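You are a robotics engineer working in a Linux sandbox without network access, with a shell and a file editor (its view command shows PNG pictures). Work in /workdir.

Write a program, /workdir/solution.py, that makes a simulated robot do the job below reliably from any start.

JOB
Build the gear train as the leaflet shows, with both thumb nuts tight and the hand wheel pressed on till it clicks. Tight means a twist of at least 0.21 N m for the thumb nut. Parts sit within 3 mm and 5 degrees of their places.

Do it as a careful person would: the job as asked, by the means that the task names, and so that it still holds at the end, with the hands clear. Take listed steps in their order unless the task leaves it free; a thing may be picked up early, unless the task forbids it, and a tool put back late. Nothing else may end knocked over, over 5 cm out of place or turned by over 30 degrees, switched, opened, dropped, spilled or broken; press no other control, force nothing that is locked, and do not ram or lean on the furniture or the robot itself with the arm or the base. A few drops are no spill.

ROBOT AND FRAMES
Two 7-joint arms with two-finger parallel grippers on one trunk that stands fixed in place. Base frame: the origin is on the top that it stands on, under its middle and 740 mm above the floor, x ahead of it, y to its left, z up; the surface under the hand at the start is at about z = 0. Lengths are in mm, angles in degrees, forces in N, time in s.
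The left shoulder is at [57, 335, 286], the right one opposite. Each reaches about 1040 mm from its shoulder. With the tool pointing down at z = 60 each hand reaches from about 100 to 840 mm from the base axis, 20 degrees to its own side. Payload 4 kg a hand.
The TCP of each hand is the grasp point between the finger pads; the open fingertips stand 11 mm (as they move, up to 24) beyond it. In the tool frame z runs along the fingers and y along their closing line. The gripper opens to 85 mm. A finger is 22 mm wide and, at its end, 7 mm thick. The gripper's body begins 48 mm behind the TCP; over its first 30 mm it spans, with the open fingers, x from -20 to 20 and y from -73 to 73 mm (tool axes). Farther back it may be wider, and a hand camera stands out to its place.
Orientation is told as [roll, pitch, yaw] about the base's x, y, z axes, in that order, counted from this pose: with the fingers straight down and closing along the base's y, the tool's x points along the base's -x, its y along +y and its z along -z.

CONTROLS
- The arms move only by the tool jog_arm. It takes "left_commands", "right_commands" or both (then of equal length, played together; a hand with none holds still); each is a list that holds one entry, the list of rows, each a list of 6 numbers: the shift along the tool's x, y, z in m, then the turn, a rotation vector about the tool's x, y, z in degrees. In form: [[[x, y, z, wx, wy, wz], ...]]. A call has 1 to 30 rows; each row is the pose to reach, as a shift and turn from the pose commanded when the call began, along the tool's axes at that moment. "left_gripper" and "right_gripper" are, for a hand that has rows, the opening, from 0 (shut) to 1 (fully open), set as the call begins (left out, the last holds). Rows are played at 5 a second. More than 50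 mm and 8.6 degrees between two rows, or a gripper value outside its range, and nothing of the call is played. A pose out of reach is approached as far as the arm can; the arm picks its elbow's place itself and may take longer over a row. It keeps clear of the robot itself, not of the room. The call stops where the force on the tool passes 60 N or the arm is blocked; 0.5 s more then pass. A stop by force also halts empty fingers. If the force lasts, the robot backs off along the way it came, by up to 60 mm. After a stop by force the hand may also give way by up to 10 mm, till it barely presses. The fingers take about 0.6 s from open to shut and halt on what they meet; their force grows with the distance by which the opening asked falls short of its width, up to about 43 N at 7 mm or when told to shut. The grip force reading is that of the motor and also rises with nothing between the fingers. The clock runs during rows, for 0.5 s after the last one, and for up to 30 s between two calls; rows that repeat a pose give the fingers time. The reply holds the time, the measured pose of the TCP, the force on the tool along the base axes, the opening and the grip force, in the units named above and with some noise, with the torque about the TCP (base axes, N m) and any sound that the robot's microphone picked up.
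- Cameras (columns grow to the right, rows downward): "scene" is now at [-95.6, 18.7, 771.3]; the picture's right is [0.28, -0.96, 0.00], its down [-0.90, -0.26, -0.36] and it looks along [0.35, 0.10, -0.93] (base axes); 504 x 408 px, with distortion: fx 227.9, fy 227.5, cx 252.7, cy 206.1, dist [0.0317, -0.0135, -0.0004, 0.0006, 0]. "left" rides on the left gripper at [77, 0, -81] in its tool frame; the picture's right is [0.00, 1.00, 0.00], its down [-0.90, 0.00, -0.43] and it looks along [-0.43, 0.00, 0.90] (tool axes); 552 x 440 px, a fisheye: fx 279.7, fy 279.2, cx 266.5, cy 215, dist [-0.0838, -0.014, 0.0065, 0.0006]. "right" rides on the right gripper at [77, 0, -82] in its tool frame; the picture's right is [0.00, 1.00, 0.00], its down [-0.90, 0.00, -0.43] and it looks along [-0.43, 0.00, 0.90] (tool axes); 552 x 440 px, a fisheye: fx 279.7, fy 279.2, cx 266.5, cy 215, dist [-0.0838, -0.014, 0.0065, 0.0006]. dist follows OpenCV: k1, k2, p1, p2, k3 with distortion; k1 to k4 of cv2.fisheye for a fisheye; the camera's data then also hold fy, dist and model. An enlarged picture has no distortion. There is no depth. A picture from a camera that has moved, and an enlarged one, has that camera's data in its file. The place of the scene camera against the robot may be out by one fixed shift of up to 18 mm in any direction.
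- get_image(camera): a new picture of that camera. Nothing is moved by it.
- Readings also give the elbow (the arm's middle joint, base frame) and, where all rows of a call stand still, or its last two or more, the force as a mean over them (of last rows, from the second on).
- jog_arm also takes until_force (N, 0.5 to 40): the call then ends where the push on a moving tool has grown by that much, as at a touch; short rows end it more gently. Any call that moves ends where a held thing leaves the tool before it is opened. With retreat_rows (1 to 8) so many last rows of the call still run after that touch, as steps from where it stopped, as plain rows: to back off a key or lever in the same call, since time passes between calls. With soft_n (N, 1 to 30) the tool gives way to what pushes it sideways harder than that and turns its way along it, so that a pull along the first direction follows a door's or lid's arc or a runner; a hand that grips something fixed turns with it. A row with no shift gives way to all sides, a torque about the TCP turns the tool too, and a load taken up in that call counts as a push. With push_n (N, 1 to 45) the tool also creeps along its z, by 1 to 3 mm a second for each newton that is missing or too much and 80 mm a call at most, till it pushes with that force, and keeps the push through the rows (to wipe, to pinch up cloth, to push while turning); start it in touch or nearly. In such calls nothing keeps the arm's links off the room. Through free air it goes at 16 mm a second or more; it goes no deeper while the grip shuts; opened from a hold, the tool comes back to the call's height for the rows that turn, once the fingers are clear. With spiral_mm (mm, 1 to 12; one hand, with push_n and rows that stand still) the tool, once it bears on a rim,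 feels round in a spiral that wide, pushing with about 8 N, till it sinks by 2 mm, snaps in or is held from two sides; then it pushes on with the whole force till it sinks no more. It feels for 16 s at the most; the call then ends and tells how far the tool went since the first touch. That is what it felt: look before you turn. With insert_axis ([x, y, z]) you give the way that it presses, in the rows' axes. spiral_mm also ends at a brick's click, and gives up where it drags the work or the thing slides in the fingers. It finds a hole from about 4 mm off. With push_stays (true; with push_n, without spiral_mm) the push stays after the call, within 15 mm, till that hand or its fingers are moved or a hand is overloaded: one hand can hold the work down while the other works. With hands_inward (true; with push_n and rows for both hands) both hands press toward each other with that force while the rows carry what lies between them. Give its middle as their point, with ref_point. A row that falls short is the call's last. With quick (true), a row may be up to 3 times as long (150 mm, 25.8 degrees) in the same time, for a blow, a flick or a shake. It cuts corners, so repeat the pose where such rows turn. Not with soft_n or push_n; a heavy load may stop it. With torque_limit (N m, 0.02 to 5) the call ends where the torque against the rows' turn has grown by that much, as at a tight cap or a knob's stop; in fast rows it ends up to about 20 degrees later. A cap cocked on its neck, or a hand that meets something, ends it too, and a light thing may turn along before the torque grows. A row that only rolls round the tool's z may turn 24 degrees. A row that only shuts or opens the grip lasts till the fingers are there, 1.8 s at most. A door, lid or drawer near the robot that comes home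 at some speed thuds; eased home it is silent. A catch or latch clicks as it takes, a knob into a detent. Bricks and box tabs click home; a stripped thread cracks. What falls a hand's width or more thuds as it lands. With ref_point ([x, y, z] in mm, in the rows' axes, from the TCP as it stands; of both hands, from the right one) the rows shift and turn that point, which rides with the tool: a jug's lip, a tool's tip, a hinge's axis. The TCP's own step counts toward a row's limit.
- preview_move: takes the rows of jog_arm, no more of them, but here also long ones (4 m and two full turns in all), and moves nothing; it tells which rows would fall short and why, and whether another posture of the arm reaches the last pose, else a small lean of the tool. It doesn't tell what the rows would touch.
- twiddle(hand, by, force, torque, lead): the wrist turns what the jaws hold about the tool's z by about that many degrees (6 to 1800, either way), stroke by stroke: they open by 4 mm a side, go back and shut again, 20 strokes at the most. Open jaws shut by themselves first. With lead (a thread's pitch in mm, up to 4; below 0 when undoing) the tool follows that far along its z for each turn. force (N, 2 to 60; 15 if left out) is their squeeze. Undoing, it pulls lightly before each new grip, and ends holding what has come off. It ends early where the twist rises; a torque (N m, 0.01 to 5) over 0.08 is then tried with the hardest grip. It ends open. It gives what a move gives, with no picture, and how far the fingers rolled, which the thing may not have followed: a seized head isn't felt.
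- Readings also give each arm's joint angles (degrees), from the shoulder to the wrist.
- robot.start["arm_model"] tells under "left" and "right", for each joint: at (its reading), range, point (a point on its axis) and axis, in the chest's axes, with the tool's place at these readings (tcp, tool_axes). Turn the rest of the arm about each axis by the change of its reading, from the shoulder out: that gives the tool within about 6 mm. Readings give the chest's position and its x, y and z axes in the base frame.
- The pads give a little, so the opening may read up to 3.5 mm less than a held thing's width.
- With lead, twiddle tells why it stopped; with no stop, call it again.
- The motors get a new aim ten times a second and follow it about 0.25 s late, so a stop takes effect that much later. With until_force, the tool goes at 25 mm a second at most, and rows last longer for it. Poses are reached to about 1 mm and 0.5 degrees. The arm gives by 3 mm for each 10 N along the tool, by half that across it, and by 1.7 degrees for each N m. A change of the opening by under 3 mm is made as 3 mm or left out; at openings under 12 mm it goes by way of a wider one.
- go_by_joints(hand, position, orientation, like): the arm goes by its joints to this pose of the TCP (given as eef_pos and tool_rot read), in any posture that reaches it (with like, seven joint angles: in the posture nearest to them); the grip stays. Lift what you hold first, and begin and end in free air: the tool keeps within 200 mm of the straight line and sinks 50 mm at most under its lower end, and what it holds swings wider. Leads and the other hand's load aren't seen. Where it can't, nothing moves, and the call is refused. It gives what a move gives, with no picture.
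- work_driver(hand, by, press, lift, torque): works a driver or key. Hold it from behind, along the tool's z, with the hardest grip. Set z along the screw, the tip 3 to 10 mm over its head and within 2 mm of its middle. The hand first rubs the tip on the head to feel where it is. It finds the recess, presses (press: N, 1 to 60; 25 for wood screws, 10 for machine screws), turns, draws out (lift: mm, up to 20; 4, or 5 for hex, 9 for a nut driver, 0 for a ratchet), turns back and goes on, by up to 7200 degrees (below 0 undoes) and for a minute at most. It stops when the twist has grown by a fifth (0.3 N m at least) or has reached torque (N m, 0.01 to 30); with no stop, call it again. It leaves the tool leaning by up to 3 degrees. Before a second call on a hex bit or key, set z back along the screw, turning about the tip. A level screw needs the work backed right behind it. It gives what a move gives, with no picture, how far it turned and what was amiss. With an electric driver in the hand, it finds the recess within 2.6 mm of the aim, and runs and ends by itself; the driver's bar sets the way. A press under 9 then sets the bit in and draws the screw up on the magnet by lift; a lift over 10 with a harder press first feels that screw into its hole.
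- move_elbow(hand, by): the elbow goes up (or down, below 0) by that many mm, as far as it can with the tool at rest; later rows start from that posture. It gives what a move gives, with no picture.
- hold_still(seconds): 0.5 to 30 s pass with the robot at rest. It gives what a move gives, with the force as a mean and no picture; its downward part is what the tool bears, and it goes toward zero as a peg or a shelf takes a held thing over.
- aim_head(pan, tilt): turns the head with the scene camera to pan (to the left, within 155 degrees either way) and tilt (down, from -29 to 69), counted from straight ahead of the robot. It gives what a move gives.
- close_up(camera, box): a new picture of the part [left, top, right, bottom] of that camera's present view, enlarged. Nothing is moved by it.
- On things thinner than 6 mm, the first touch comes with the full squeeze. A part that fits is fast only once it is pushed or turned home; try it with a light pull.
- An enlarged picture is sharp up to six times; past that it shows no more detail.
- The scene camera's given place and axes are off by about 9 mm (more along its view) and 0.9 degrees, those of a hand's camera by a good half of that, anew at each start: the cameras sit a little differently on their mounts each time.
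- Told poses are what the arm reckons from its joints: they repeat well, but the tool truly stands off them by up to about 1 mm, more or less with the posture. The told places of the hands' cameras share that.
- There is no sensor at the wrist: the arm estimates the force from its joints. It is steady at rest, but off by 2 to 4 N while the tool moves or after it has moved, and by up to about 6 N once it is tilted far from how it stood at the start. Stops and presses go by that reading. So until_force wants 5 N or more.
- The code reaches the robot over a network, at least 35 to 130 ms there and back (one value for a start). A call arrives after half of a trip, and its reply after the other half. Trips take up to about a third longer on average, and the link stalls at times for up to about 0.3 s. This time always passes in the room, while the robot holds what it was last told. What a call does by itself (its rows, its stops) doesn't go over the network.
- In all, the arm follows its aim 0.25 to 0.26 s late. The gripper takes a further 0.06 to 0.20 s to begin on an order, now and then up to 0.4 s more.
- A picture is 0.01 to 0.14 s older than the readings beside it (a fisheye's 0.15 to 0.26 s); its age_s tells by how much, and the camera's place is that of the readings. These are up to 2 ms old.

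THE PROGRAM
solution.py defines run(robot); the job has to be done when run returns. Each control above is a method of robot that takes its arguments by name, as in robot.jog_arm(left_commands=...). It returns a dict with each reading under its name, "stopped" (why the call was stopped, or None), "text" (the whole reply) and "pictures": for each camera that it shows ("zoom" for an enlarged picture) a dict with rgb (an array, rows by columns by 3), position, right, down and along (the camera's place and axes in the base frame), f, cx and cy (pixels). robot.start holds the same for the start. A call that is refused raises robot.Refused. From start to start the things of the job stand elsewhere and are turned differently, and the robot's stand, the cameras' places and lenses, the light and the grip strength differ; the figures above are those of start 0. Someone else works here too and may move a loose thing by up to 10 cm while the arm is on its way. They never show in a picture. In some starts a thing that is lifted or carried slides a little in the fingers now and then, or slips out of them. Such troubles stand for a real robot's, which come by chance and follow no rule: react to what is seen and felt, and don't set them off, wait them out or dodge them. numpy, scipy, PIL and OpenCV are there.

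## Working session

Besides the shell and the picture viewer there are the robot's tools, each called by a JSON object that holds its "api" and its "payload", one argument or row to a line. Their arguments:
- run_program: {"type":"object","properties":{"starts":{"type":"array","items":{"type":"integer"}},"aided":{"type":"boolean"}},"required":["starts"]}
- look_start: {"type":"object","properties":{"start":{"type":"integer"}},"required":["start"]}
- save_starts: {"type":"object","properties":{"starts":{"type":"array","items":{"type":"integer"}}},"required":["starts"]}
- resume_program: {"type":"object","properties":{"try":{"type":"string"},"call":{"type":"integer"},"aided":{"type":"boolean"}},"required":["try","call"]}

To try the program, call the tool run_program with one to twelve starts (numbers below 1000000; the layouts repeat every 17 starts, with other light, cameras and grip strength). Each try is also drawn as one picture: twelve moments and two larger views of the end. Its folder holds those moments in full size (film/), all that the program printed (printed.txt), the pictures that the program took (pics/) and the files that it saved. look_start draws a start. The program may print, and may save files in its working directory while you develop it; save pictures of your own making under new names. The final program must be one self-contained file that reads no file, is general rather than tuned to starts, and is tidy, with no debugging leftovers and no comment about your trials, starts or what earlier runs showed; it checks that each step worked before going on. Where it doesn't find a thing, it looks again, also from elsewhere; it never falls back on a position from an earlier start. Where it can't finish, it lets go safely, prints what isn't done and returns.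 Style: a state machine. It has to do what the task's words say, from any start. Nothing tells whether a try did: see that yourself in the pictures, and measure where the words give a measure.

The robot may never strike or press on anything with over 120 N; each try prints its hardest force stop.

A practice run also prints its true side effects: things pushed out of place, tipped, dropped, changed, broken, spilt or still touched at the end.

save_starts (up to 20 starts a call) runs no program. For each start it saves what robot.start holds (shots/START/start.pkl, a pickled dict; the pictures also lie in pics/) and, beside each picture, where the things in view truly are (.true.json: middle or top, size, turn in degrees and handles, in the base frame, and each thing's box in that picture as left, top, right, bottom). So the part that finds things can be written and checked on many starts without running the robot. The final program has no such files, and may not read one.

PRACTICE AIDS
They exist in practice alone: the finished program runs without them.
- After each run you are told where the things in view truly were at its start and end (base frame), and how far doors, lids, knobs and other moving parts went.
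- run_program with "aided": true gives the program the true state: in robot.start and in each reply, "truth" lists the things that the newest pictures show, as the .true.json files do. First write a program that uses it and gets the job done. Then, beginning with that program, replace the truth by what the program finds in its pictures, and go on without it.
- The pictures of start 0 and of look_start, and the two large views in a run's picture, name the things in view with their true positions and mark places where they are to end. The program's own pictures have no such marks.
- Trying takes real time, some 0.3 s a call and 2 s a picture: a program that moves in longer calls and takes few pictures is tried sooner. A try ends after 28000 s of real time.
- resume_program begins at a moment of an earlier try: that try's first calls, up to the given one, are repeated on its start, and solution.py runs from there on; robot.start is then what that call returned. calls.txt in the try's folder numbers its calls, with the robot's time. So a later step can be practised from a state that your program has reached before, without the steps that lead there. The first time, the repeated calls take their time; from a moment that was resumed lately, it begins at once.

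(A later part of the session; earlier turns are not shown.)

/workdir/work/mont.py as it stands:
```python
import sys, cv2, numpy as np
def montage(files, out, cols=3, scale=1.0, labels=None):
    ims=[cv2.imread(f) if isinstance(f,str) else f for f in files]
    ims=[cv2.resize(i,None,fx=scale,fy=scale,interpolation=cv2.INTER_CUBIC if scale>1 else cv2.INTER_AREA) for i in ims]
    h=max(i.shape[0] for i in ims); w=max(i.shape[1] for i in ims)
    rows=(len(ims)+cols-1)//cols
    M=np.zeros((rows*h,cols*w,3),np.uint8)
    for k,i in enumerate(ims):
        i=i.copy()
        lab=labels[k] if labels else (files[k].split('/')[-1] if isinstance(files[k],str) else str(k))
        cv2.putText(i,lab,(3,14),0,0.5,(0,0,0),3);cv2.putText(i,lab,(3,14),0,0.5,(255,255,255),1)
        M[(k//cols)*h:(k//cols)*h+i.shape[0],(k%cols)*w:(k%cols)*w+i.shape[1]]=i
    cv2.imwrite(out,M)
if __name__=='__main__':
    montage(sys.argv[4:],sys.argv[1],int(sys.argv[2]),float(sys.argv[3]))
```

```bash
cd /workdir; ls -R runs/002_start3; cat runs/002_start3/calls.txt; head -c 3500 runs/002_start3/printed.txt
```

```text
runs/002_start3:
calls.txt
film
film.png
pics
printed.txt
solution.py

runs/002_start3/film:
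00_0s.png
01_0s.png
02_8s.png
03_8s.png
04_8s.png
05_8s.png
06_8s.png
07_8s.png
08_8s.png
09_8s.png
10_9s.png
11_9s.png

runs/002_start3/pics:
000_left.json
000_left.png
000_right.json
000_right.png
000_scene.json
000_scene.png
001_zoom.json
001_zoom.png
002_zoom.json
002_zoom.png
006_left.json
006_left.png
007_zoom.json
007_zoom.png
008_scene.json
008_scene.png
1 0.1 s close_up
2 0.1 s close_up
3 3.4 s go_by_joints
4 7.7 s go_by_joints
5 7.8 s get_image
6 7.9 s close_up
7 8.0 s get_image
8 8.8 s jog_arm
['Refused', 'start']
3.45 times; it has an f, cx and cy of its own
{'position': array([-100.9,   31.7,  771.3]), 'right': array([ 0.4717, -0.8818,  0.    ]), 'down': array([-0.8219, -0.4396, -0.3624]), 'along': array([ 0.3195,  0.1709, -0.932 ]), 'f': 677.6, 'cx': 141.7, 'cy': 497.7, 'age_s': 0.088, 'rgb': (408, 504, 3)}
time: 3.4
left_eef_pos: [404.1, 474.9, 282.7]
left_tool_rot: [0.0, 0.0, 0.0]
left_wrist_force: [-0.1, -0.1, 0.0]
left_wrist_torque: [0.01, -0.02, 0.0]
left_gripper_width: 85.1
left_grasp_force: 0.0
left_joint angles: [20.0, 13.9, 54.0, 100.6, -11.8, 71.5, -143.0]
left_elbow: [162.1, 301.1, 693.1]
right_eef_pos: [199.3, -349.8, 349.5]
right_tool_rot: [-0.1, 0.1, 0.0]
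right_wrist_force: [0.9, -0.6, 1.1]
right_wrist_torque: [0.18, 0.13, 0.1]
right_gripper_width: 85.1
right_grasp_force: 0.1
right_joint angles: [57.2, -33.5, 27.1, 116.9, 14.6, 93.6, 146.8]
right_elbow: [-59.0, -526.0, 637.9]
chest position: [0.1, 0.0, 285.8]
chest axes: [[1.0, -0.0001, 0.0], [0.0001, 1.0, 0.0], [0.0, 0.0, 1.0]]
head pan, tilt: [28.1, 68.8]
time: 7.7
left_eef_pos: [260.4, 200.3, 299.8]
left_tool_rot: [0.3, -40.1, 0.1]
left_wrist_force: [-0.9, 1.7, 0.1]
left_wrist_torque: [-0.07, -0.21, -0.07]
left_gripper_width: 85.1
left_grasp_force: 0.0
left_joint angles: [-42.1, -63.2, -27.3, 137.0, -40.8, 65.3, -154.9]
left_elbow: [-224.2, 82.2, 472.9]
right_eef_pos: [199.6, -349.6, 349.7]
right_tool_rot: [-0.1, 0.1, 0.0]
right_wrist_force: [0.9, -0.6, 1.1]
right_wrist_torque: [0.19, 0.13, 0.09]
right_gripper_width: 85.1
right_grasp_force: 0.0
right_joint angles: [57.2, -33.4, 27.1, 116.8, 14.6, 93.6, 146.8]
right_elbow: [-58.8, -525.9, 638.8]
chest position: [0.1, 0.0, 285.8]
chest axes: [[1.0, 0.0, 0.0], [0.0, 1.0, 0.0], [0.0, 0.0, 1.0]]
head pan, tilt: [28.1, 68.8]
taken
1.00 times; it has an f, cx and cy of its own
{'position': array([149.4, 200.8, 313.2]), 'right': array([-0.0037,  1.    ,  0.0016]), 'down': array([4.154e-01, 1.000e-04, 9.097e-01]), 'along': array([ 0.9096,  0.004 , -0.4154]), 'f': 279.2, 'cx': 252.7, 'cy': 330.2, 'age_s': 0.249, 'rgb': (552, 552, 3)}
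time: 8.8
left_eef_pos: [253.4, 200.2, 307.2]
left_tool_rot: [0.1, -40.1, 0.0]
left_wrist_force: [-1.3, 0.0, 0.5]
left_wrist_torque: [0.04, -0.22, -0.08]
left_gripper_width: 85.1
left_grasp_force: 0.1
left_joint angles: [-41.1, -63.8, -25.6, 135.9, -39.3, 67.2, -155.7]
left_elbow: [-228.9, 85.1, 468.9]
right_eef_pos: [199.6, -349.6, 349.7]
right_tool_rot: [-0.2, 0.1, 0.0]
right_wrist_force: [0.8, -0.8, 1.3]
right_wrist_torque: [0.21, 0.12, 0.1]
right_gripper_width: 85.1
right_grasp_force: 0.0
right_joint angles: [57.2, -33.4, 27.1, 116.8, 14.6, 93.6, 146.8]
right_elbow: [-58.8, -525.9, 638.8]
left joints allow a turn about the tool's z of: [360.0, -20.0]
chest position: [0.1, 0.0, 285.8]
chest axes: [[1.0, 0.0, 0.0], [0.0, 1.0, 0.0], [0.0, 0.0, 1.0]]
head pan, tilt: [28.1, 68.8]
dict_keys(['stopped', 'text', 'time', 'left_eef_pos', 'left_tool_rot', 'left_wrist_force', 'left_wrist_torque', 'left_gripper_width', 'left_grasp_force', 'left_joint angles', 'left_elbow', 'right_eef_pos', 'right_tool_rot', 'right_wrist_force', 'right_wrist_torque', 'right_gripper_width', 'right_grasp_force', 'right_joint angles', 'right_elbow', "left joints allow a turn about the tool's z of", 'chest position', 'chest axes', 'head pan, tilt', 'truth', 'pictures']) dict_keys([])
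[{'name': 'red gear', 'centre': [330.0, 368.0, 20.0], 'size': [52.0, 52.0, 40.0], 'yaw': -55.0, 'tilt': 0, 'foot_top_z': [0.0, 40.0]}, 
```

View /workdir/runs/002_start3/film.png

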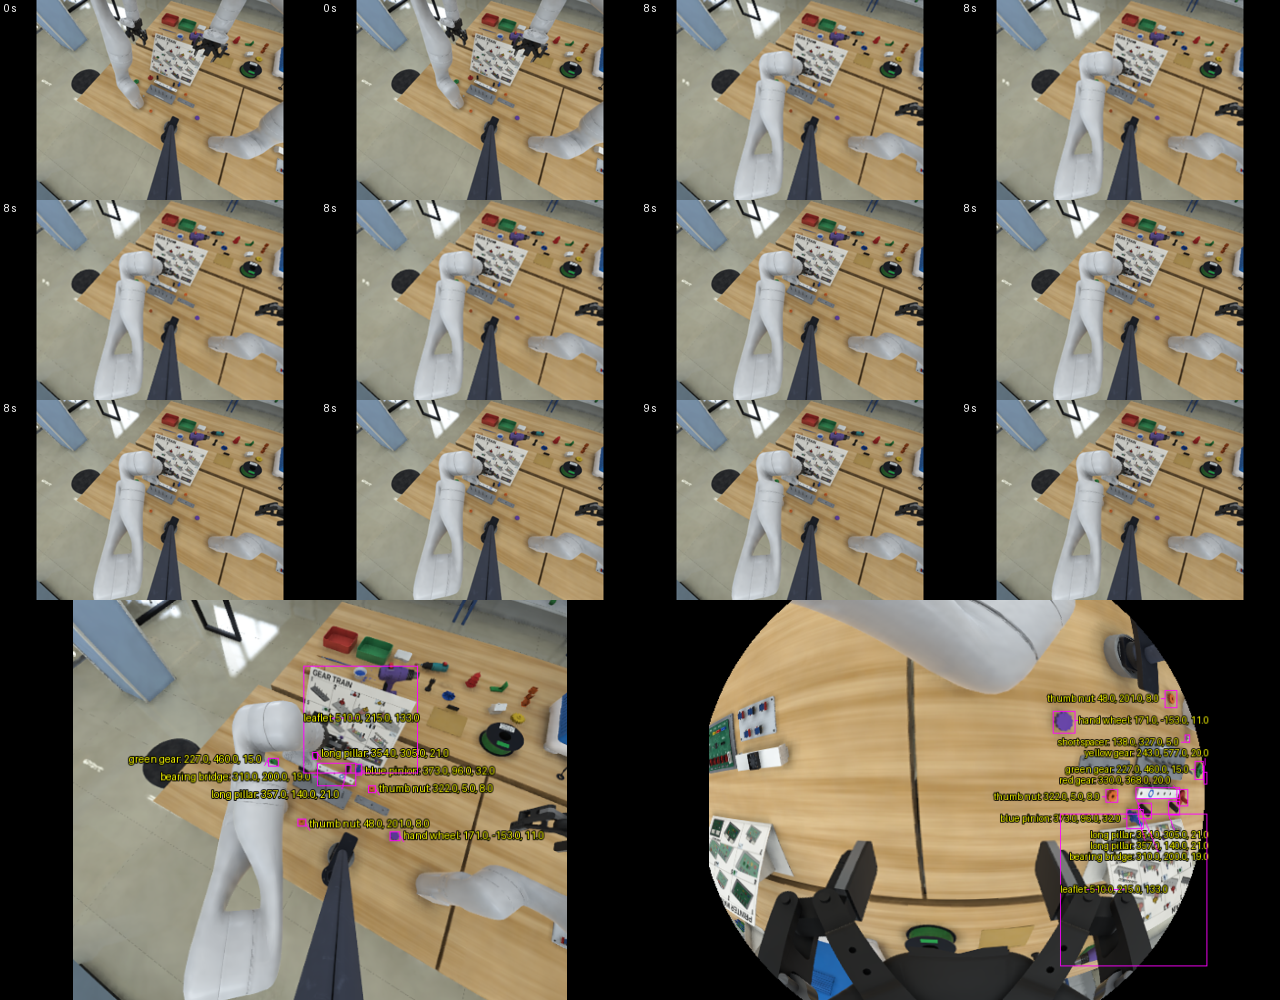

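```bash
cd /workdir; P=runs/002_start3/pics; python3 work/mont.py work/m.png 2 1.4 $P/001_zoom.png $P/002_zoom.png $P/006_left.png $P/007_zoom.png
```

```text
(no output)
```

View /workdir/work/m.png

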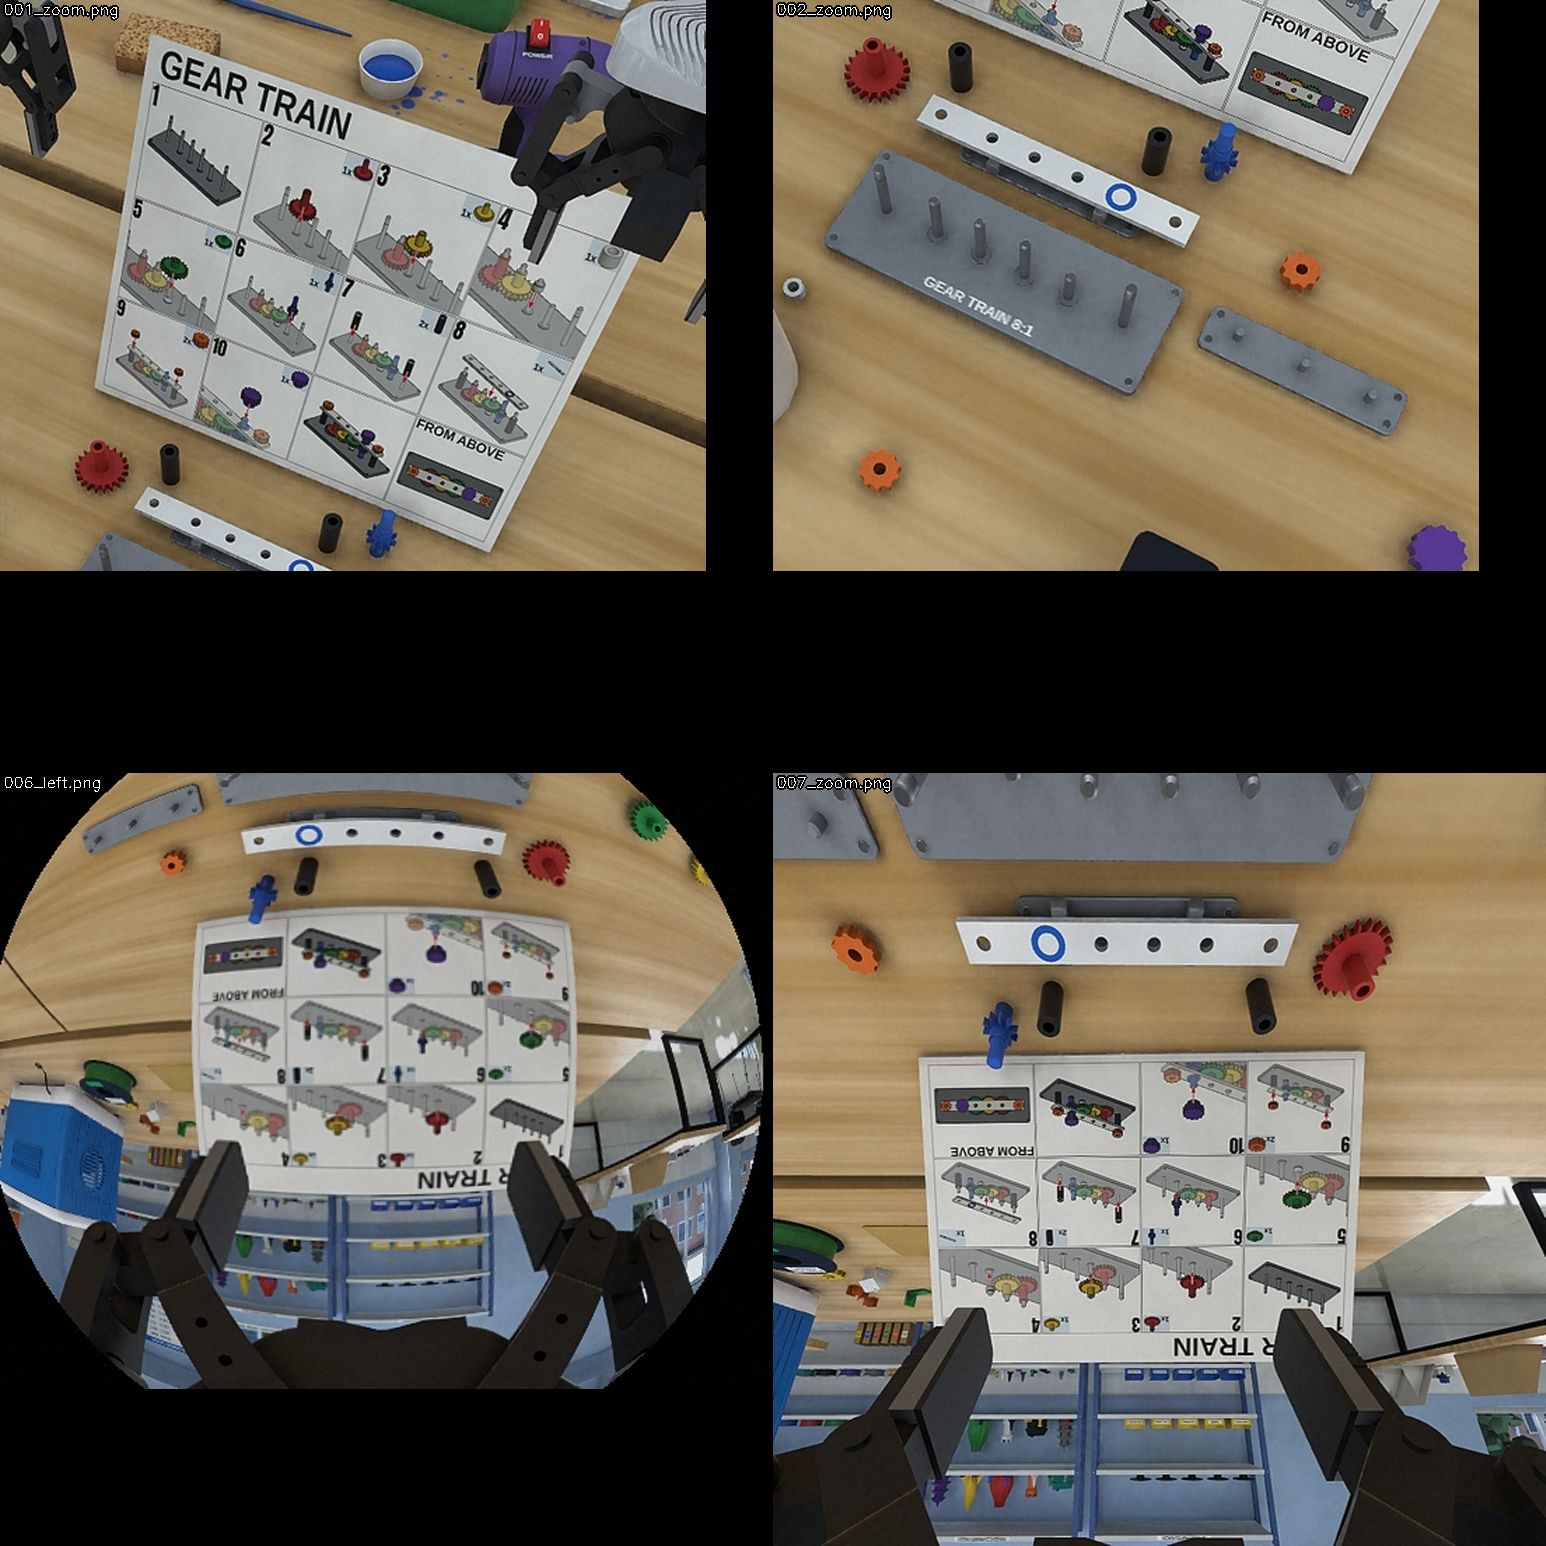

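```bash
cd /workdir; cat > solution.py <<'E'
import numpy as np, pickle, cv2
def proj(p, X):
    d=np.array(X,float)-p['position']; x,y,z=d@p['right'],d@p['down'],d@p['along']
    if p.get('model')=='fisheye':
        r=np.hypot(x,y); th=np.arctan2(r,z); k=p['dist']
        td=th*(1+k[0]*th**2+k[1]*th**4+k[2]*th**6+k[3]*th**8)
        return p['cx']+p['f']*td*x/r, p['cy']+p['fy']*td*y/r
    return p['cx']+p['f']*x/z, p['cy']+p['f']*y/z
def run(robot):
    r = robot.go_by_joints(hand='right', position=[200,-350,350], orientation=[0,0,0])
    for k,(c) in enumerate([[150,100],[330,368,20],[373,96,32],[354,305,21],[322,5,8],[171,-153,11],[138,327,5],[227,460,15],[243,577,20],[310,200,19],[240,200,20]]):
        if len(c)<3: continue
        u,v=proj(robot.start['pictures']['scene'],c)
        r=robot.close_up(camera='scene',box=[int(u-20),int(v-16),int(u+20),int(v+16)]); print(r['text'])
    r = robot.go_by_joints(hand='left', position=[260,200,300], orientation=[0,-40,0])
    r = robot.get_image(camera='left')
    for j in range(3):
        for i in range(4):
            u=175+i*67; v=135+j*57
            r = robot.close_up(camera='left', box=[u-36,v-36,u+36,v+36]); print(r['text'])
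            print({k:(v if k!='rgb' else v.shape) for k,v in r['pictures']['zoom'].items()})
E
```

```text
(no output)
```

{"api": "run_program", "payload": {
  "starts": [3]
}}

```text
start 3: the program ran to its end; ended at 10 s after 25 calls; force stops 0; side effects: none; picture: runs/003_start3/film.png
truly, at the start (base frame, mm): red gear middle [330.0, 368.0, 20.0], turned -55.0 degrees; yellow gear middle [243.0, 577.0, 20.0], turned -163.0 degrees; green gear middle [227.0, 460.0, 15.0], turned -154.0 degrees; short spacer middle [138.0, 327.0, 5.0], turned -103.0 degrees; blue pinion middle [373.0, 96.0, 32.0], turned -89.0 degrees; long pillar middle [354.0, 305.0, 21.0], turned -85.0 degrees; long pillar middle [357.0, 140.0, 21.0], turned -163.0 degrees; bearing bridge middle [310.0, 200.0, 19.0], turned -90.0 degrees; thumb nut middle [48.0, 201.0, 8.0], turned -26.0 degrees; thumb nut middle [322.0, 5.0, 8.0], turned -163.0 degrees; hand wheel middle [171.0, -153.0, 11.0], turned -86.0 degrees; leaflet middle [510.0, 215.0, 133.0], turned -89.0 degrees; pliers middle [748.0, 401.0, 18.0], turned 90.0 degrees
truly, at the end (base frame, mm): red gear middle [330.0, 368.0, 20.0], turned -55.0 degrees; yellow gear middle [243.0, 577.0, 20.0], turned -163.0 degrees; green gear middle [227.0, 460.0, 15.0], turned -154.0 degrees; short spacer middle [138.0, 327.0, 5.0], turned -103.0 degrees; blue pinion middle [373.0, 96.0, 32.0], turned -89.0 degrees; long pillar middle [354.0, 305.0, 21.0], turned -85.0 degrees; long pillar middle [357.0, 140.0, 21.0], turned -163.0 degrees; bearing bridge middle [310.0, 200.0, 19.0], turned -90.0 degrees; thumb nut middle [48.0, 201.0, 8.0], turned -26.0 degrees; thumb nut middle [322.0, 5.0, 8.0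], turned -163.0 degrees; hand wheel middle [171.0, -153.0, 11.0], turned -86.0 degrees; leaflet middle [510.0, 215.0, 133.0], turned -89.0 degrees
6, 'cy': 775.4, 'age_s': 0.226, 'rgb': (552, 552, 3)}
6.35 times; it has an f, cx and cy of its own
{'position': array([149.4, 200.3, 314. ]), 'right': array([-0.0016,  1.    , -0.0019]), 'down': array([0.4195, 0.0024, 0.9077]), 'along': array([ 9.077e-01,  6.000e-04, -4.195e-01]), 'f': 1776.4, 'cx': 910.6, 'cy': 441.4, 'age_s': 0.249, 'rgb': (552, 552, 3)}
7.36 times; it has an f, cx and cy of its own
{'position': array([149.4, 200.3, 314. ]), 'right': array([-0.0016,  1.    , -0.002 ]), 'down': array([0.4196, 0.0025, 0.9077]), 'along': array([ 9.077e-01,  6.000e-04, -4.196e-01]), 'f': 2059.2, 'cx': 463.9, 'cy': 453.2, 'age_s': 0.239, 'rgb': (552, 552, 3)}
7.24 times; it has an f, cx and cy of its own
{'position': array([149.4, 200.3, 314. ]), 'right': array([-0.0016,  1.    , -0.002 ]), 'down': array([0.4196, 0.0025, 0.9077]), 'along': array([ 9.077e-01,  6.000e-04, -4.196e-01]), 'f': 2023.8, 'cx': -47.6, 'cy': 452.8, 'age_s': 0.229, 'rgb': (552, 552, 3)}
5.91 times; it has an f, cx and cy of its own
{'position': array([149.4, 200.3, 314. ]), 'right': array([-0.0017,  1.    , -0.002 ]), 'down': array([0.4196, 0.0026, 0.9077]), 'along': array([ 9.077e-01,  6.000e-04, -4.196e-01]), 'f': 1651.8, 'cx': -447.3, 'cy': 434.9, 'age_s': 0.229, 'rgb': (552, 552, 3)}
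6.26 times; it has an f, cx and cy of its own
{'position': array([149.4, 200.3, 314. ]), 'right': array([-0.0017,  1.    , -0.0021]), 'down': array([0.4197, 0.0026, 0.9077]), 'along': array([ 9.077e-01,  6.000e-04, -4.197e-01]), 'f': 1750.0, 'cx': 905.3, 'cy': 33.5, 'age_s': 0.252, 'rgb': (552, 552, 3)}
7.31 times; it has an f, cx and cy of its own
{'position': array([149.4, 200.3, 314. ]), 'right': array([-0.0016,  1.    , -0.0021]), 'down': array([0.4197, 0.0026, 0.9077]), 'along': array([ 9.077e-01,  6.000e-04, -4.197e-01]), 'f': 2043.3, 'cx': 464.6, 'cy': 14.7, 'age_s': 0.242, 'rgb': (552, 552, 3)}
7.17 times; it has an f, cx and cy of its own
{'position': array([149.4, 200.3, 314. ]), 'right': array([-0.0016,  1.    , -0.0021]), 'down': array([0.4197, 0.0026, 0.9077]), 'along': array([ 9.077e-01,  6.000e-04, -4.197e-01]), 'f': 2004.7, 'cx': -47.1, 'cy': 15.5, 'age_s': 0.241, 'rgb': (552, 552, 3)}
5.80 times; it has an f, cx and cy of its own
{'position': array([149.4, 200.3, 314. ]), 'right': array([-0.0016,  1.    , -0.002 ]), 'down': array([0.4197, 0.0026, 0.9077]), 'along': array([ 9.077e-01,  6.000e-04, -4.197e-01]), 'f': 1621.6, 'cx': -439.1, 'cy': 43.7, 'age_s': 0.231, 'rgb': (552, 552, 3)}
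```

```bash
cd /workdir; python3 - <<'E'
import sys,glob,cv2; sys.path.insert(0,'work')
from mont import montage
f=sorted(glob.glob('runs/003_start3/pics/*zoom.png'))
print(len(f))
montage(f[:10],'work/m1.png',4,0.8)
montage([cv2.rotate(cv2.imread(x),cv2.ROTATE_180) for x in f[10:][::-1]],'work/m2.png',4,0.8)
E
```

```text
22
```

View /workdir/work/m1.png

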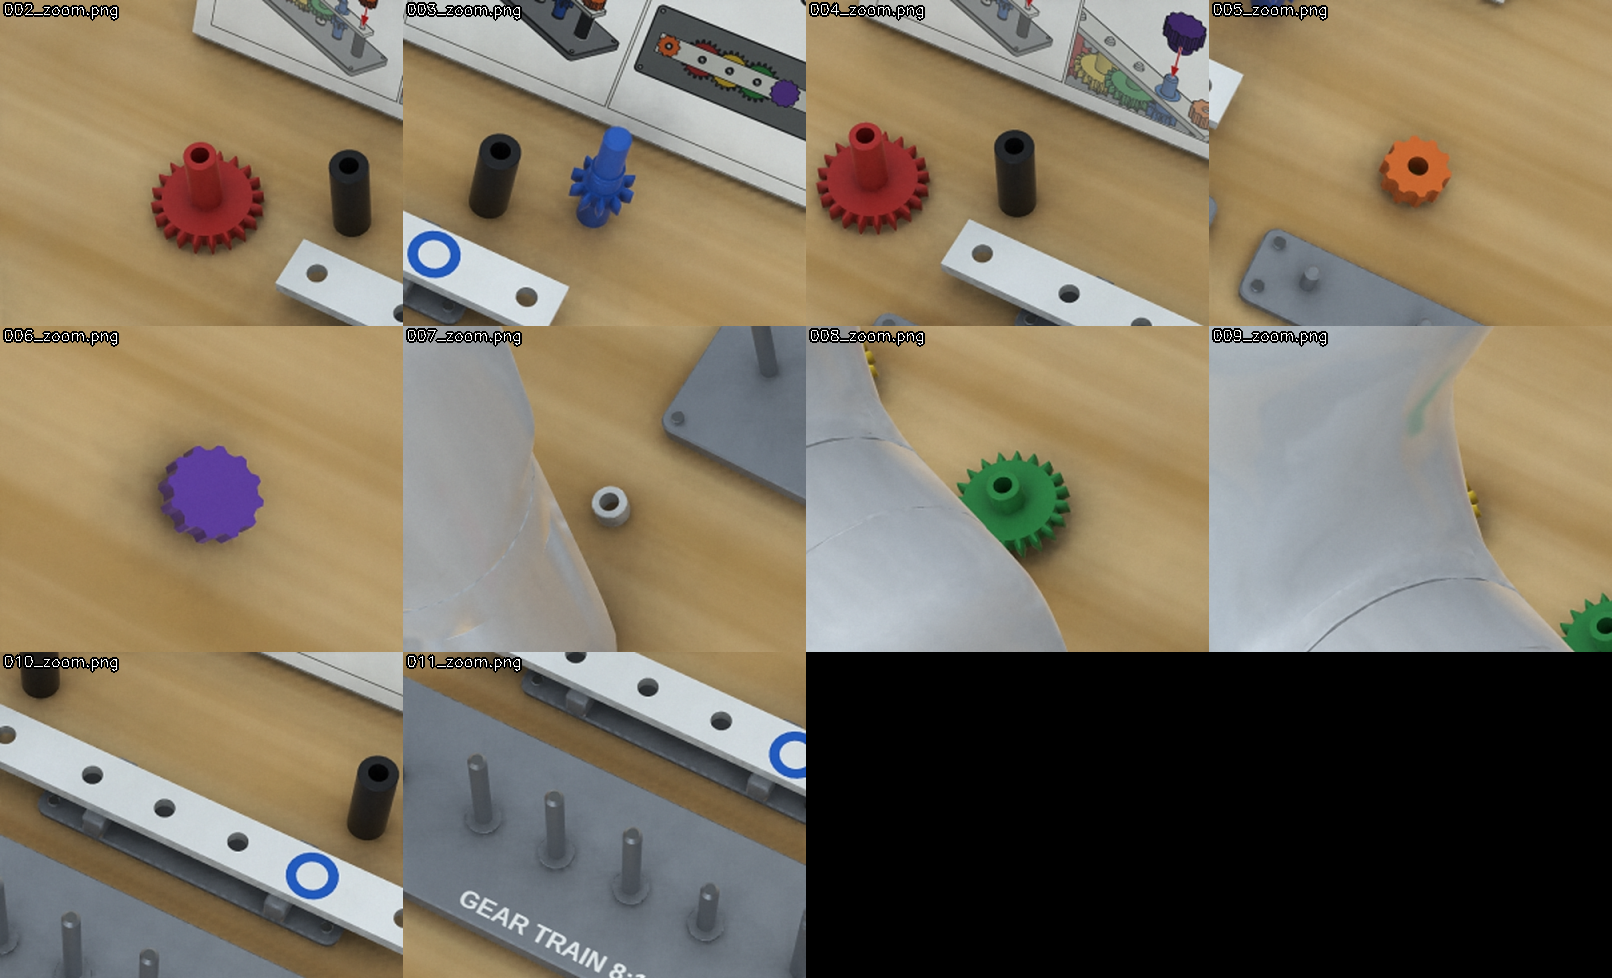

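View /workdir/work/m2.png

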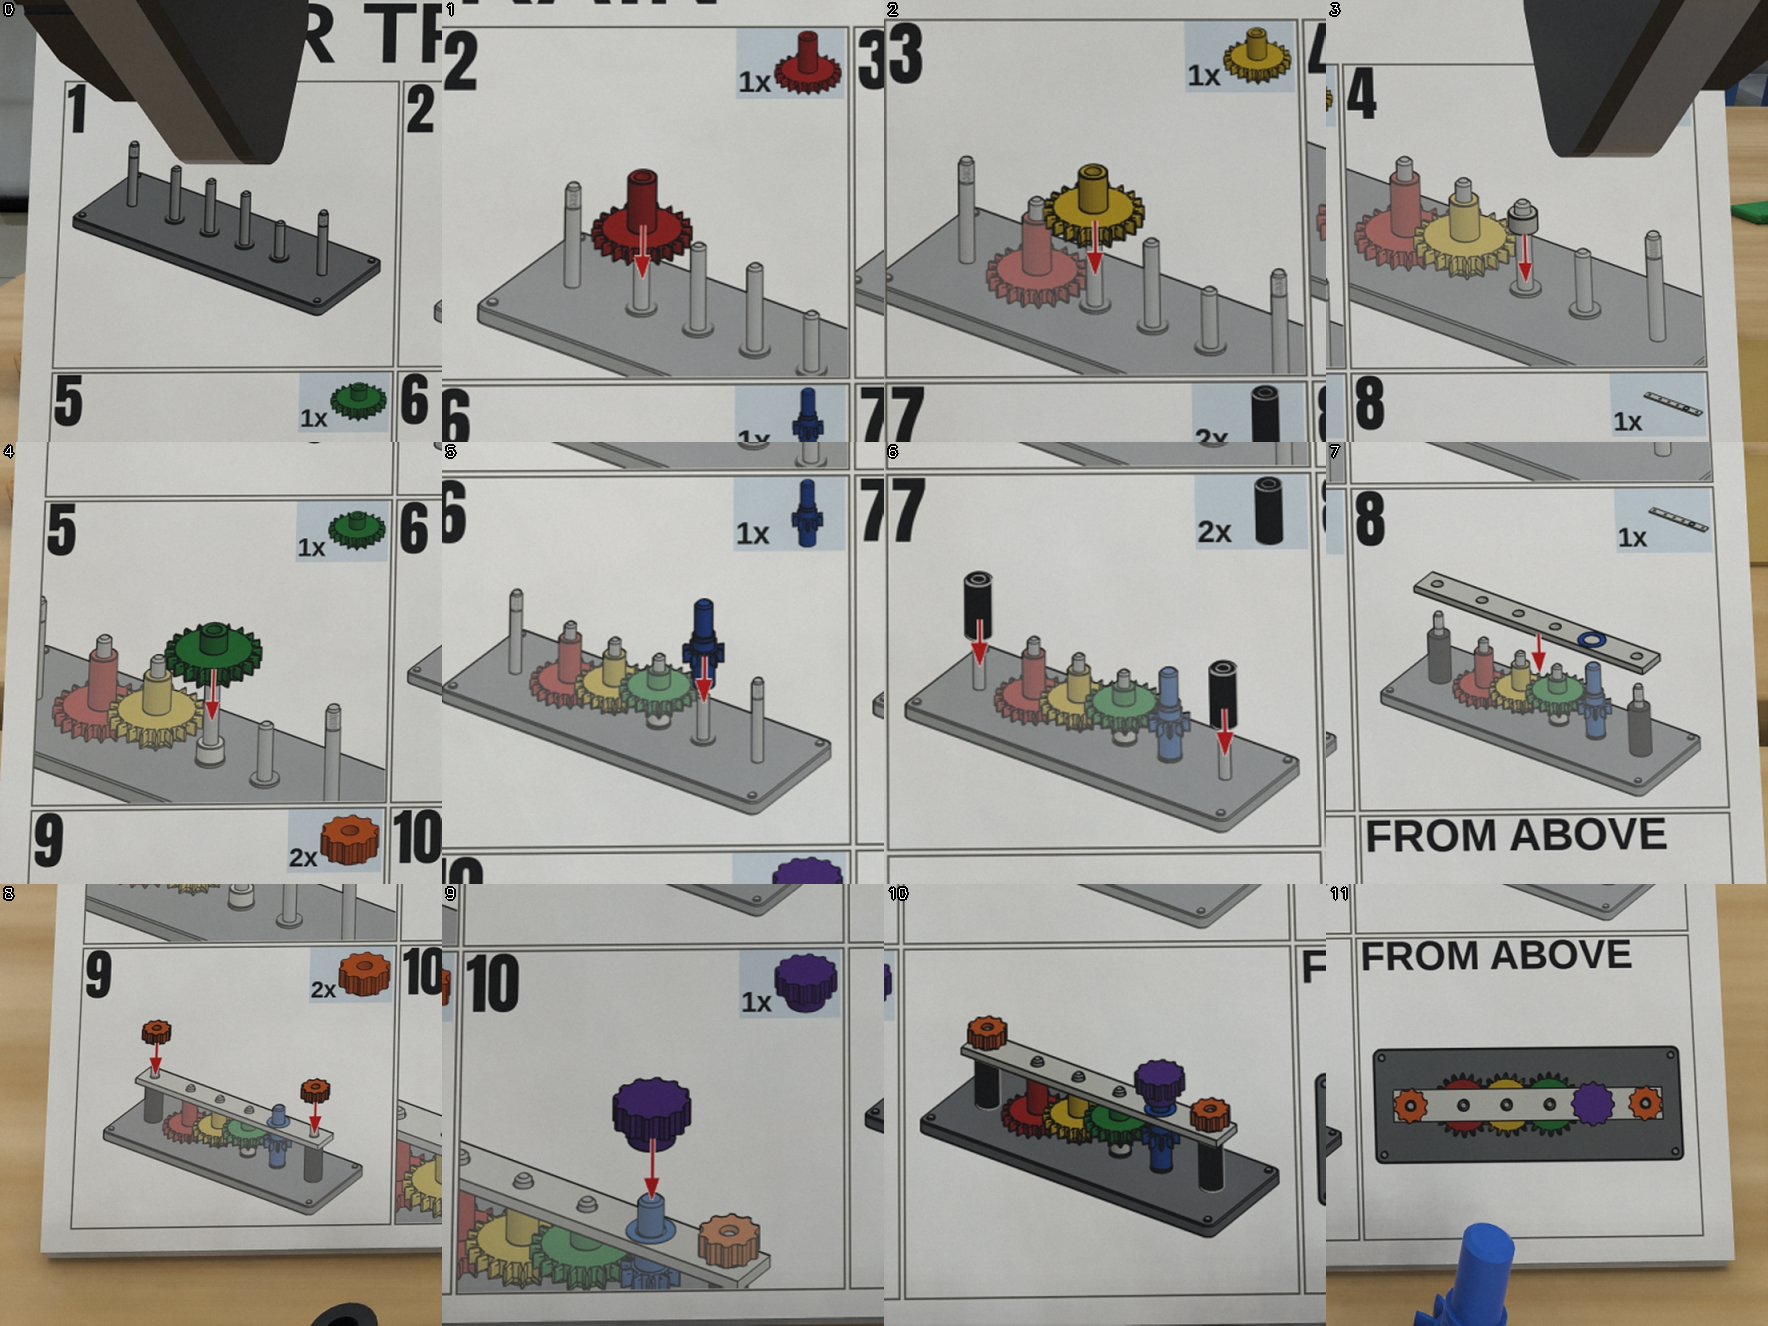

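```bash
cd /workdir
python3 - <<'E'
import pickle,numpy as np
from scipy.spatial.transform import Rotation as Ro
np.set_printoptions(precision=3,suppress=True,linewidth=200)
R0=np.diag([-1.,1,-1])
for i in range(17):
    d=pickle.load(open(f'shots/{i}/start.pkl','rb'))
    for h in ('left','right'):
        p=d['pictures'][h]; R=Ro.from_euler('xyz',d[h+'_tool_rot'],degrees=True).as_matrix()@R0
        t=R.T@(p['position']-d[h+'_eef_pos'])
        print(i,h,t,R.T@p['right'],R.T@p['along'],p['f'],p['fy'],p['cx'],p['cy'],p['dist'])
    p=d['pictures']['scene']; print('   ',p['position'],p['f'],p['cx'],p['cy'],p['dist'])
E
```

```text
0 left [ 76.1     0.167 -81.7  ] [-0.001  1.     0.001] [-0.431 -0.001  0.903] 279.7 279.2 266.5 215.0 [-0.084 -0.014  0.006  0.001]
0 right [ 77.      0.105 -79.8  ] [-0.001  1.    -0.   ] [-0.429 -0.001  0.903] 279.7 279.2 266.5 215.0 [-0.084 -0.014  0.006  0.001]
    [-95.6  18.7 771.3] 227.9 252.7 206.1 [ 0.032 -0.013 -0.     0.001  0.   ]
1 left [ 76.259   0.424 -81.734] [ 0.001  1.    -0.   ] [-0.431  0.001  0.902] 279.7 279.2 266.5 215.0 [-0.084 -0.014  0.006  0.001]
1 right [ 77.1   0.  -79.9] [-0.     1.    -0.001] [-0.431  0.     0.902] 279.7 279.2 266.5 215.0 [-0.084 -0.014  0.006  0.001]
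    [-85.6  22.2 779. ] 219.8 252.7 206.1 [ 0.032 -0.013 -0.     0.001  0.   ]
2 left [ 75.857   0.643 -81.732] [ 0.  1. -0.] [-0.431  0.     0.903] 279.7 279.2 266.5 215.0 [-0.084 -0.014  0.006  0.001]
2 right [ 77.062   0.326 -79.935] [ 0.001  1.    -0.001] [-0.431  0.002  0.902] 279.7 279.2 266.5 215.0 [-0.084 -0.014  0.006  0.001]
    [-85.1  12.5 777.6] 254.3 252.7 206.1 [ 0.032 -0.013 -0.     0.001  0.   ]
3 left [ 76.2   0.6 -81.7] [0.    1.    0.001] [-0.429 -0.001  0.903] 279.7 279.2 266.5 215.0 [-0.084 -0.014  0.006  0.001]
3 right [ 77.2   0.6 -79.8] [0.    1.    0.001] [-0.429 -0.001  0.903] 279.7 279.2 266.5 215.0 [-0.084 -0.014  0.006  0.001]
    [-100.9   31.7  771.3] 196.4 252.7 206.1 [ 0.032 -0.013 -0.     0.001  0.   ]
4 left [ 76.401   0.667 -81.6  ] [ 0.001  1.    -0.   ] [-0.431  0.001  0.902] 279.7 279.2 266.5 215.0 [-0.084 -0.014  0.006  0.001]
4 right [ 77.261   0.2   -79.735] [0. 1. 0.] [-0.43  -0.     0.903] 279.7 279.2 266.5 215.0 [-0.084 -0.014  0.006  0.001]
    [-94.4 -22.7 772.8] 217.8 252.7 206.1 [ 0.032 -0.013 -0.     0.001  0.   ]
5 left [ 76.1   0.6 -81.7] [-0.001  1.     0.001] [-0.431 -0.002  0.902] 279.7 279.2 266.5 215.0 [-0.084 -0.014  0.006  0.001]
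5 right [ 76.861   0.4   -79.934] [-0.001  1.     0.001] [-0.43  -0.001  0.903] 279.7 279.2 266.5 215.0 [-0.084 -0.014  0.006  0.001]
    [-82.8  -9.  779. ] 226.4 252.7 206.1 [ 0.032 -0.013 -0.     0.001  0.   ]
6 left [ 76.2   0.5 -81.6] [ 0.001  1.    -0.002] [-0.43   0.002  0.903] 279.7 279.2 266.5 215.0 [-0.084 -0.014  0.006  0.001]
6 right [ 77.1     0.061 -79.7  ] [-0.     1.    -0.002] [-0.43   0.002  0.903] 279.7 279.2 266.5 215.0 [-0.084 -0.014  0.006  0.001]
    [-89.3 -25.  776.9] 201.7 252.7 206.1 [ 0.032 -0.013 -0.     0.001  0.   ]
7 left [ 76.5   0.7 -81.7] [-0.     1.     0.001] [-0.431 -0.001  0.902] 279.7 279.2 266.5 215.0 [-0.084 -0.014  0.006  0.001]
7 right [ 77.1   0.2 -79.6] [-0.001  1.     0.   ] [-0.43  -0.001  0.903] 279.7 279.2 266.5 215.0 [-0.084 -0.014  0.006  0.001]
    [-89.7  -4.7 773.6] 235.6 252.7 206.1 [ 0.032 -0.013 -0.     0.001  0.   ]
8 left [ 76.3   0.7 -81.6] [ 0.001  1.    -0.   ] [-0.431  0.001  0.902] 279.7 279.2 266.5 215.0 [-0.084 -0.014  0.006  0.001]
8 right [ 77.      0.205 -79.8  ] [0.001 1.    0.001] [-0.431  0.     0.903] 279.7 279.2 266.5 215.0 [-0.084 -0.014  0.006  0.001]
    [-81.1  16.5 781.5] 213.9 252.7 206.1 [ 0.032 -0.013 -0.     0.001  0.   ]
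9 left [ 76.258   0.333 -81.333] [-0.001  1.    -0.001] [-0.43   0.     0.903] 279.7 279.2 266.5 215.0 [-0.084 -0.014  0.006  0.001]
9 right [ 77.    0.4 -79.7] [-0.002  1.    -0.001] [-0.429 -0.     0.903] 279.7 279.2 266.5 215.0 [-0.084 -0.014  0.006  0.001]
    [-87.5  -7.3 775.2] 255.0 252.7 206.1 [ 0.032 -0.013 -0.     0.001  0.   ]
10 left [ 75.8     0.557 -81.801] [0.    1.    0.001] [-0.429 -0.001  0.903] 279.7 279.2 266.5 215.0 [-0.084 -0.014  0.006  0.001]
10 right [ 77.2     0.339 -79.8  ] [0.    1.    0.002] [-0.429 -0.001  0.903] 279.7 279.2 266.5 215.0 [-0.084 -0.014  0.006  0.001]
    [-86.8  24.7 778.7] 238.9 252.7 206.1 [ 0.032 -0.013 -0.     0.001  0.   ]
11 left [ 76.1   0.6 -81.4] [-0.001  1.    -0.002] [-0.431  0.002  0.902] 279.7 279.2 266.5 215.0 [-0.084 -0.014  0.006  0.001]
11 right [ 77.002   0.292 -79.701] [ 0.     1.    -0.001] [-0.43   0.001  0.903] 279.7 279.2 266.5 215.0 [-0.084 -0.014  0.006  0.001]
    [-94.6  14.8 771.3] 237.3 252.7 206.1 [ 0.032 -0.013 -0.     0.001  0.   ]
12 left [ 76.212   0.801 -81.867] [ 0.     1.    -0.001] [-0.43   0.001  0.903] 279.7 279.2 266.5 215.0 [-0.084 -0.014  0.006  0.001]
12 right [ 76.801   0.366 -79.9  ] [-0.001  1.    -0.002] [-0.43   0.001  0.903] 279.7 279.2 266.5 215.0 [-0.084 -0.014  0.006  0.001]
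    [-98.5  40.1 775.7] 205.7 252.7 206.1 [ 0.032 -0.013 -0.     0.001  0.   ]
13 left [ 75.958   0.5   -81.533] [ 0.001  1.    -0.   ] [-0.431  0.001  0.902] 279.7 279.2 266.5 215.0 [-0.084 -0.014  0.006  0.001]
13 right [ 77.2     0.165 -79.7  ] [ 0.001  1.    -0.001] [-0.431  0.001  0.902] 279.7 279.2 266.5 215.0 [-0.084 -0.014  0.006  0.001]
    [-94.2  13.1 771.3] 251.8 252.7 206.1 [ 0.032 -0.013 -0.     0.001  0.   ]
14 left [ 76.442   0.7   -81.567] [ 0.     1.    -0.001] [-0.431  0.001  0.902] 279.7 279.2 266.5 215.0 [-0.084 -0.014  0.006  0.001]
14 right [ 76.961   0.305 -79.734] [ 0.  1. -0.] [-0.43   0.     0.903] 279.7 279.2 266.5 215.0 [-0.084 -0.014  0.006  0.001]
    [-83.    9.1 778.8] 225.9 252.7 206.1 [ 0.032 -0.013 -0.     0.001  0.   ]
15 left [ 76.318   0.733 -81.867] [0.    1.    0.001] [-0.431 -0.001  0.903] 279.7 279.2 266.5 215.0 [-0.084 -0.014  0.006  0.001]
15 right [ 77.1   0.3 -80.2] [-0.001  1.     0.001] [-0.432 -0.001  0.902] 279.7 279.2 266.5 215.0 [-0.084 -0.014  0.006  0.001]
    [-83.   -4.8 778.6] 219.2 252.7 206.1 [ 0.032 -0.013 -0.     0.001  0.   ]
16 left [ 76.101   0.667 -81.6  ] [ 0.001  1.    -0.001] [-0.431  0.002  0.902] 279.7 279.2 266.5 215.0 [-0.084 -0.014  0.006  0.001]
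16 right [ 77.1     0.139 -79.9  ] [ 0.     1.    -0.001] [-0.431  0.001  0.902] 279.7 279.2 266.5 215.0 [-0.084 -0.014  0.006  0.001]
    [-84.2  13.  778.4] 213.0 252.7 206.1 [ 0.032 -0.013 -0.     0.001  0.   ]
```

```bash
cd /workdir; cat > work/dev.py <<'E'
import numpy as np, cv2, pickle, math
from scipy.spatial.transform import Rotation as Ro
np.set_printoptions(precision=2,suppress=True,linewidth=200)
R0=np.diag([-1.,1,-1])
def rot(rpy): return Ro.from_euler('xyz',rpy,degrees=True).as_matrix()@R0
def rpy(R): return Ro.from_matrix(R@R0).as_euler('xyz',degrees=True)
def proj(p, X):
    d=np.array(X,float)-p['position']; x,y,z=d@p['right'],d@p['down'],d@p['along']
    if p.get('model')=='fisheye':
        r=np.hypot(x,y); th=np.arctan2(r,z); k=p['dist']
        td=th*(1+k[0]*th**2+k[1]*th**4+k[2]*th**6+k[3]*th**8)
        return p['cx']+p['f']*td*x/r, p['cy']+p['fy']*td*y/r
    return p['cx']+p['f']*x/z, p['cy']+p['f']*y/z
class Dev:
    def __init__(s,robot): s.r=robot; s.last=robot.start; s.log=[]
    def pose(s,h): return np.array(s.last[h+'_eef_pos']), rot(s.last[h+'_tool_rot'])
    def call(s,name,**k):
        r=getattr(s.r,name)(**k)
        if 'left_eef_pos' in r: s.last=r
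        if r.get('stopped'): print(name,'STOPPED',r['stopped'])
        return r
    def rows(s,h,P,R,step=40,n=None):
        p,Rc=s.pose(h); d=Rc.T@(np.array(P,float)-p); w=Ro.from_matrix(Rc.T@R).as_rotvec(degrees=True)
        n=n or int(max(1,np.ceil(np.linalg.norm(d)/step),np.ceil(np.linalg.norm(w)/8)))
        return [list(map(float,np.r_[d/1000,w]*(i+1)/n)) for i in range(n)]
    def move(s,h,P,R=None,step=40,grip=None,hold=1,**k):
        R=s.pose(h)[1] if R is None else R
        rows=s.rows(h,P,R,step)
        if len(rows)>29:
            k2={h+'_commands':[rows[:25]]}; s.call('jog_arm',**k2); return s.move(h,P,R,step,grip,hold,**k)
        rows+= [rows[-1]]*hold
        k[h+'_commands']=[rows]
        if grip is not None: k[h+'_gripper']=grip
        return s.call('jog_arm',**k)
    def grip(s,h,g,n=5): return s.call('jog_arm',**{h+'_commands':[[[0]*6]*n],h+'_gripper':g})
    def pic(s,h,tag=''):
        p=s.r.get_image(camera=h)['pictures'][h]; s.log.append((tag,h,p,s.last)); s.lastpic=p; return p
    def told(s,h):
        P,R=s.pose(h); p=dict(s.r.start['pictures'][h])
        p['position']=P+R@np.array([76.5,0.4,-81]); p['right']=R@[0,1,0]; p['along']=R@[-.43,0,.903]; p['down']=R@[-.903,0,-.43]
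        return p
    def zoom(s,h,X,half,tag=''):
        u,v=proj(s.told(h),X)
        r=s.r.close_up(camera=h,box=[int(u-half),int(v-half),int(u+half),int(v+half)])
        p=r['pictures']['zoom']; s.log.append((tag,h,p,s.last)); return p
    def save(s): pickle.dump([(a,b,c,{k:v for k,v in d.items() if k!='pictures'}) for a,b,c,d in s.log],open('log.pkl','wb'))
    def show(s,h,tag=''):
        l=s.last; print(tag,l['time'],l[h+'_eef_pos'],l[h+'_tool_rot'],'F',l[h+'_wrist_force'],'T',l[h+'_wrist_torque'],'w',l[h+'_gripper_width'],l[h+'_grasp_force'],l[h+'_joint angles'])
    def extra(s,r):
        return [x for x in r['text'].split('\n') if not x.startswith(('left_','right_','chest','head pan','time'))]
E
cat > work/mk.sh <<'E'
#!/bin/bash
cat /workdir/work/dev.py $1 > /workdir/solution.py
E
chmod +x work/mk.sh
cat > work/e1.py <<'E'
def run(robot):
    import os; print(os.getcwd(), os.listdir('.'))
    d=Dev(robot); h='left'
    d.call('go_by_joints',hand='right', position=[250,-400,350], orientation=[0,0,0])
    for P,y in [([240,200,200],0),([48,201,30],0),([48,201,30],90),([138,327,30],0),([42,65,30],0),([42,65,30],180),([2,-109,60],0),([900,0,30],0)]:
        rows=d.rows(h,P,rot([0,0,y]),n=2)
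        r=robot.preview_move(left_commands=[rows]); print(P,y,r)
    C=np.array([240,200,0.])
    d.move(h,[300,400,250],rot([0,0,0])); d.show(h)
    for y in (0,-90,90,45):
        R=rot([0,0,y])
        d.move(h,C+[0,0,180]-R[:,0]*-0,R); d.show(h,y)
        d.move(h,C+[0,0,180],R); d.show(h,y)
        d.move(h,C+[0,0,180],R); d.show(h,y)
        d.pic(h); d.zoom(h,C+[30,0,20],120)
    for g in (0.75,0.5,0.3,0.15,0):
        d.grip(h,g); d.show(h,g); d.pic(h)
    d.save()
E
work/mk.sh work/e1.py
```

```text
(no output)
```

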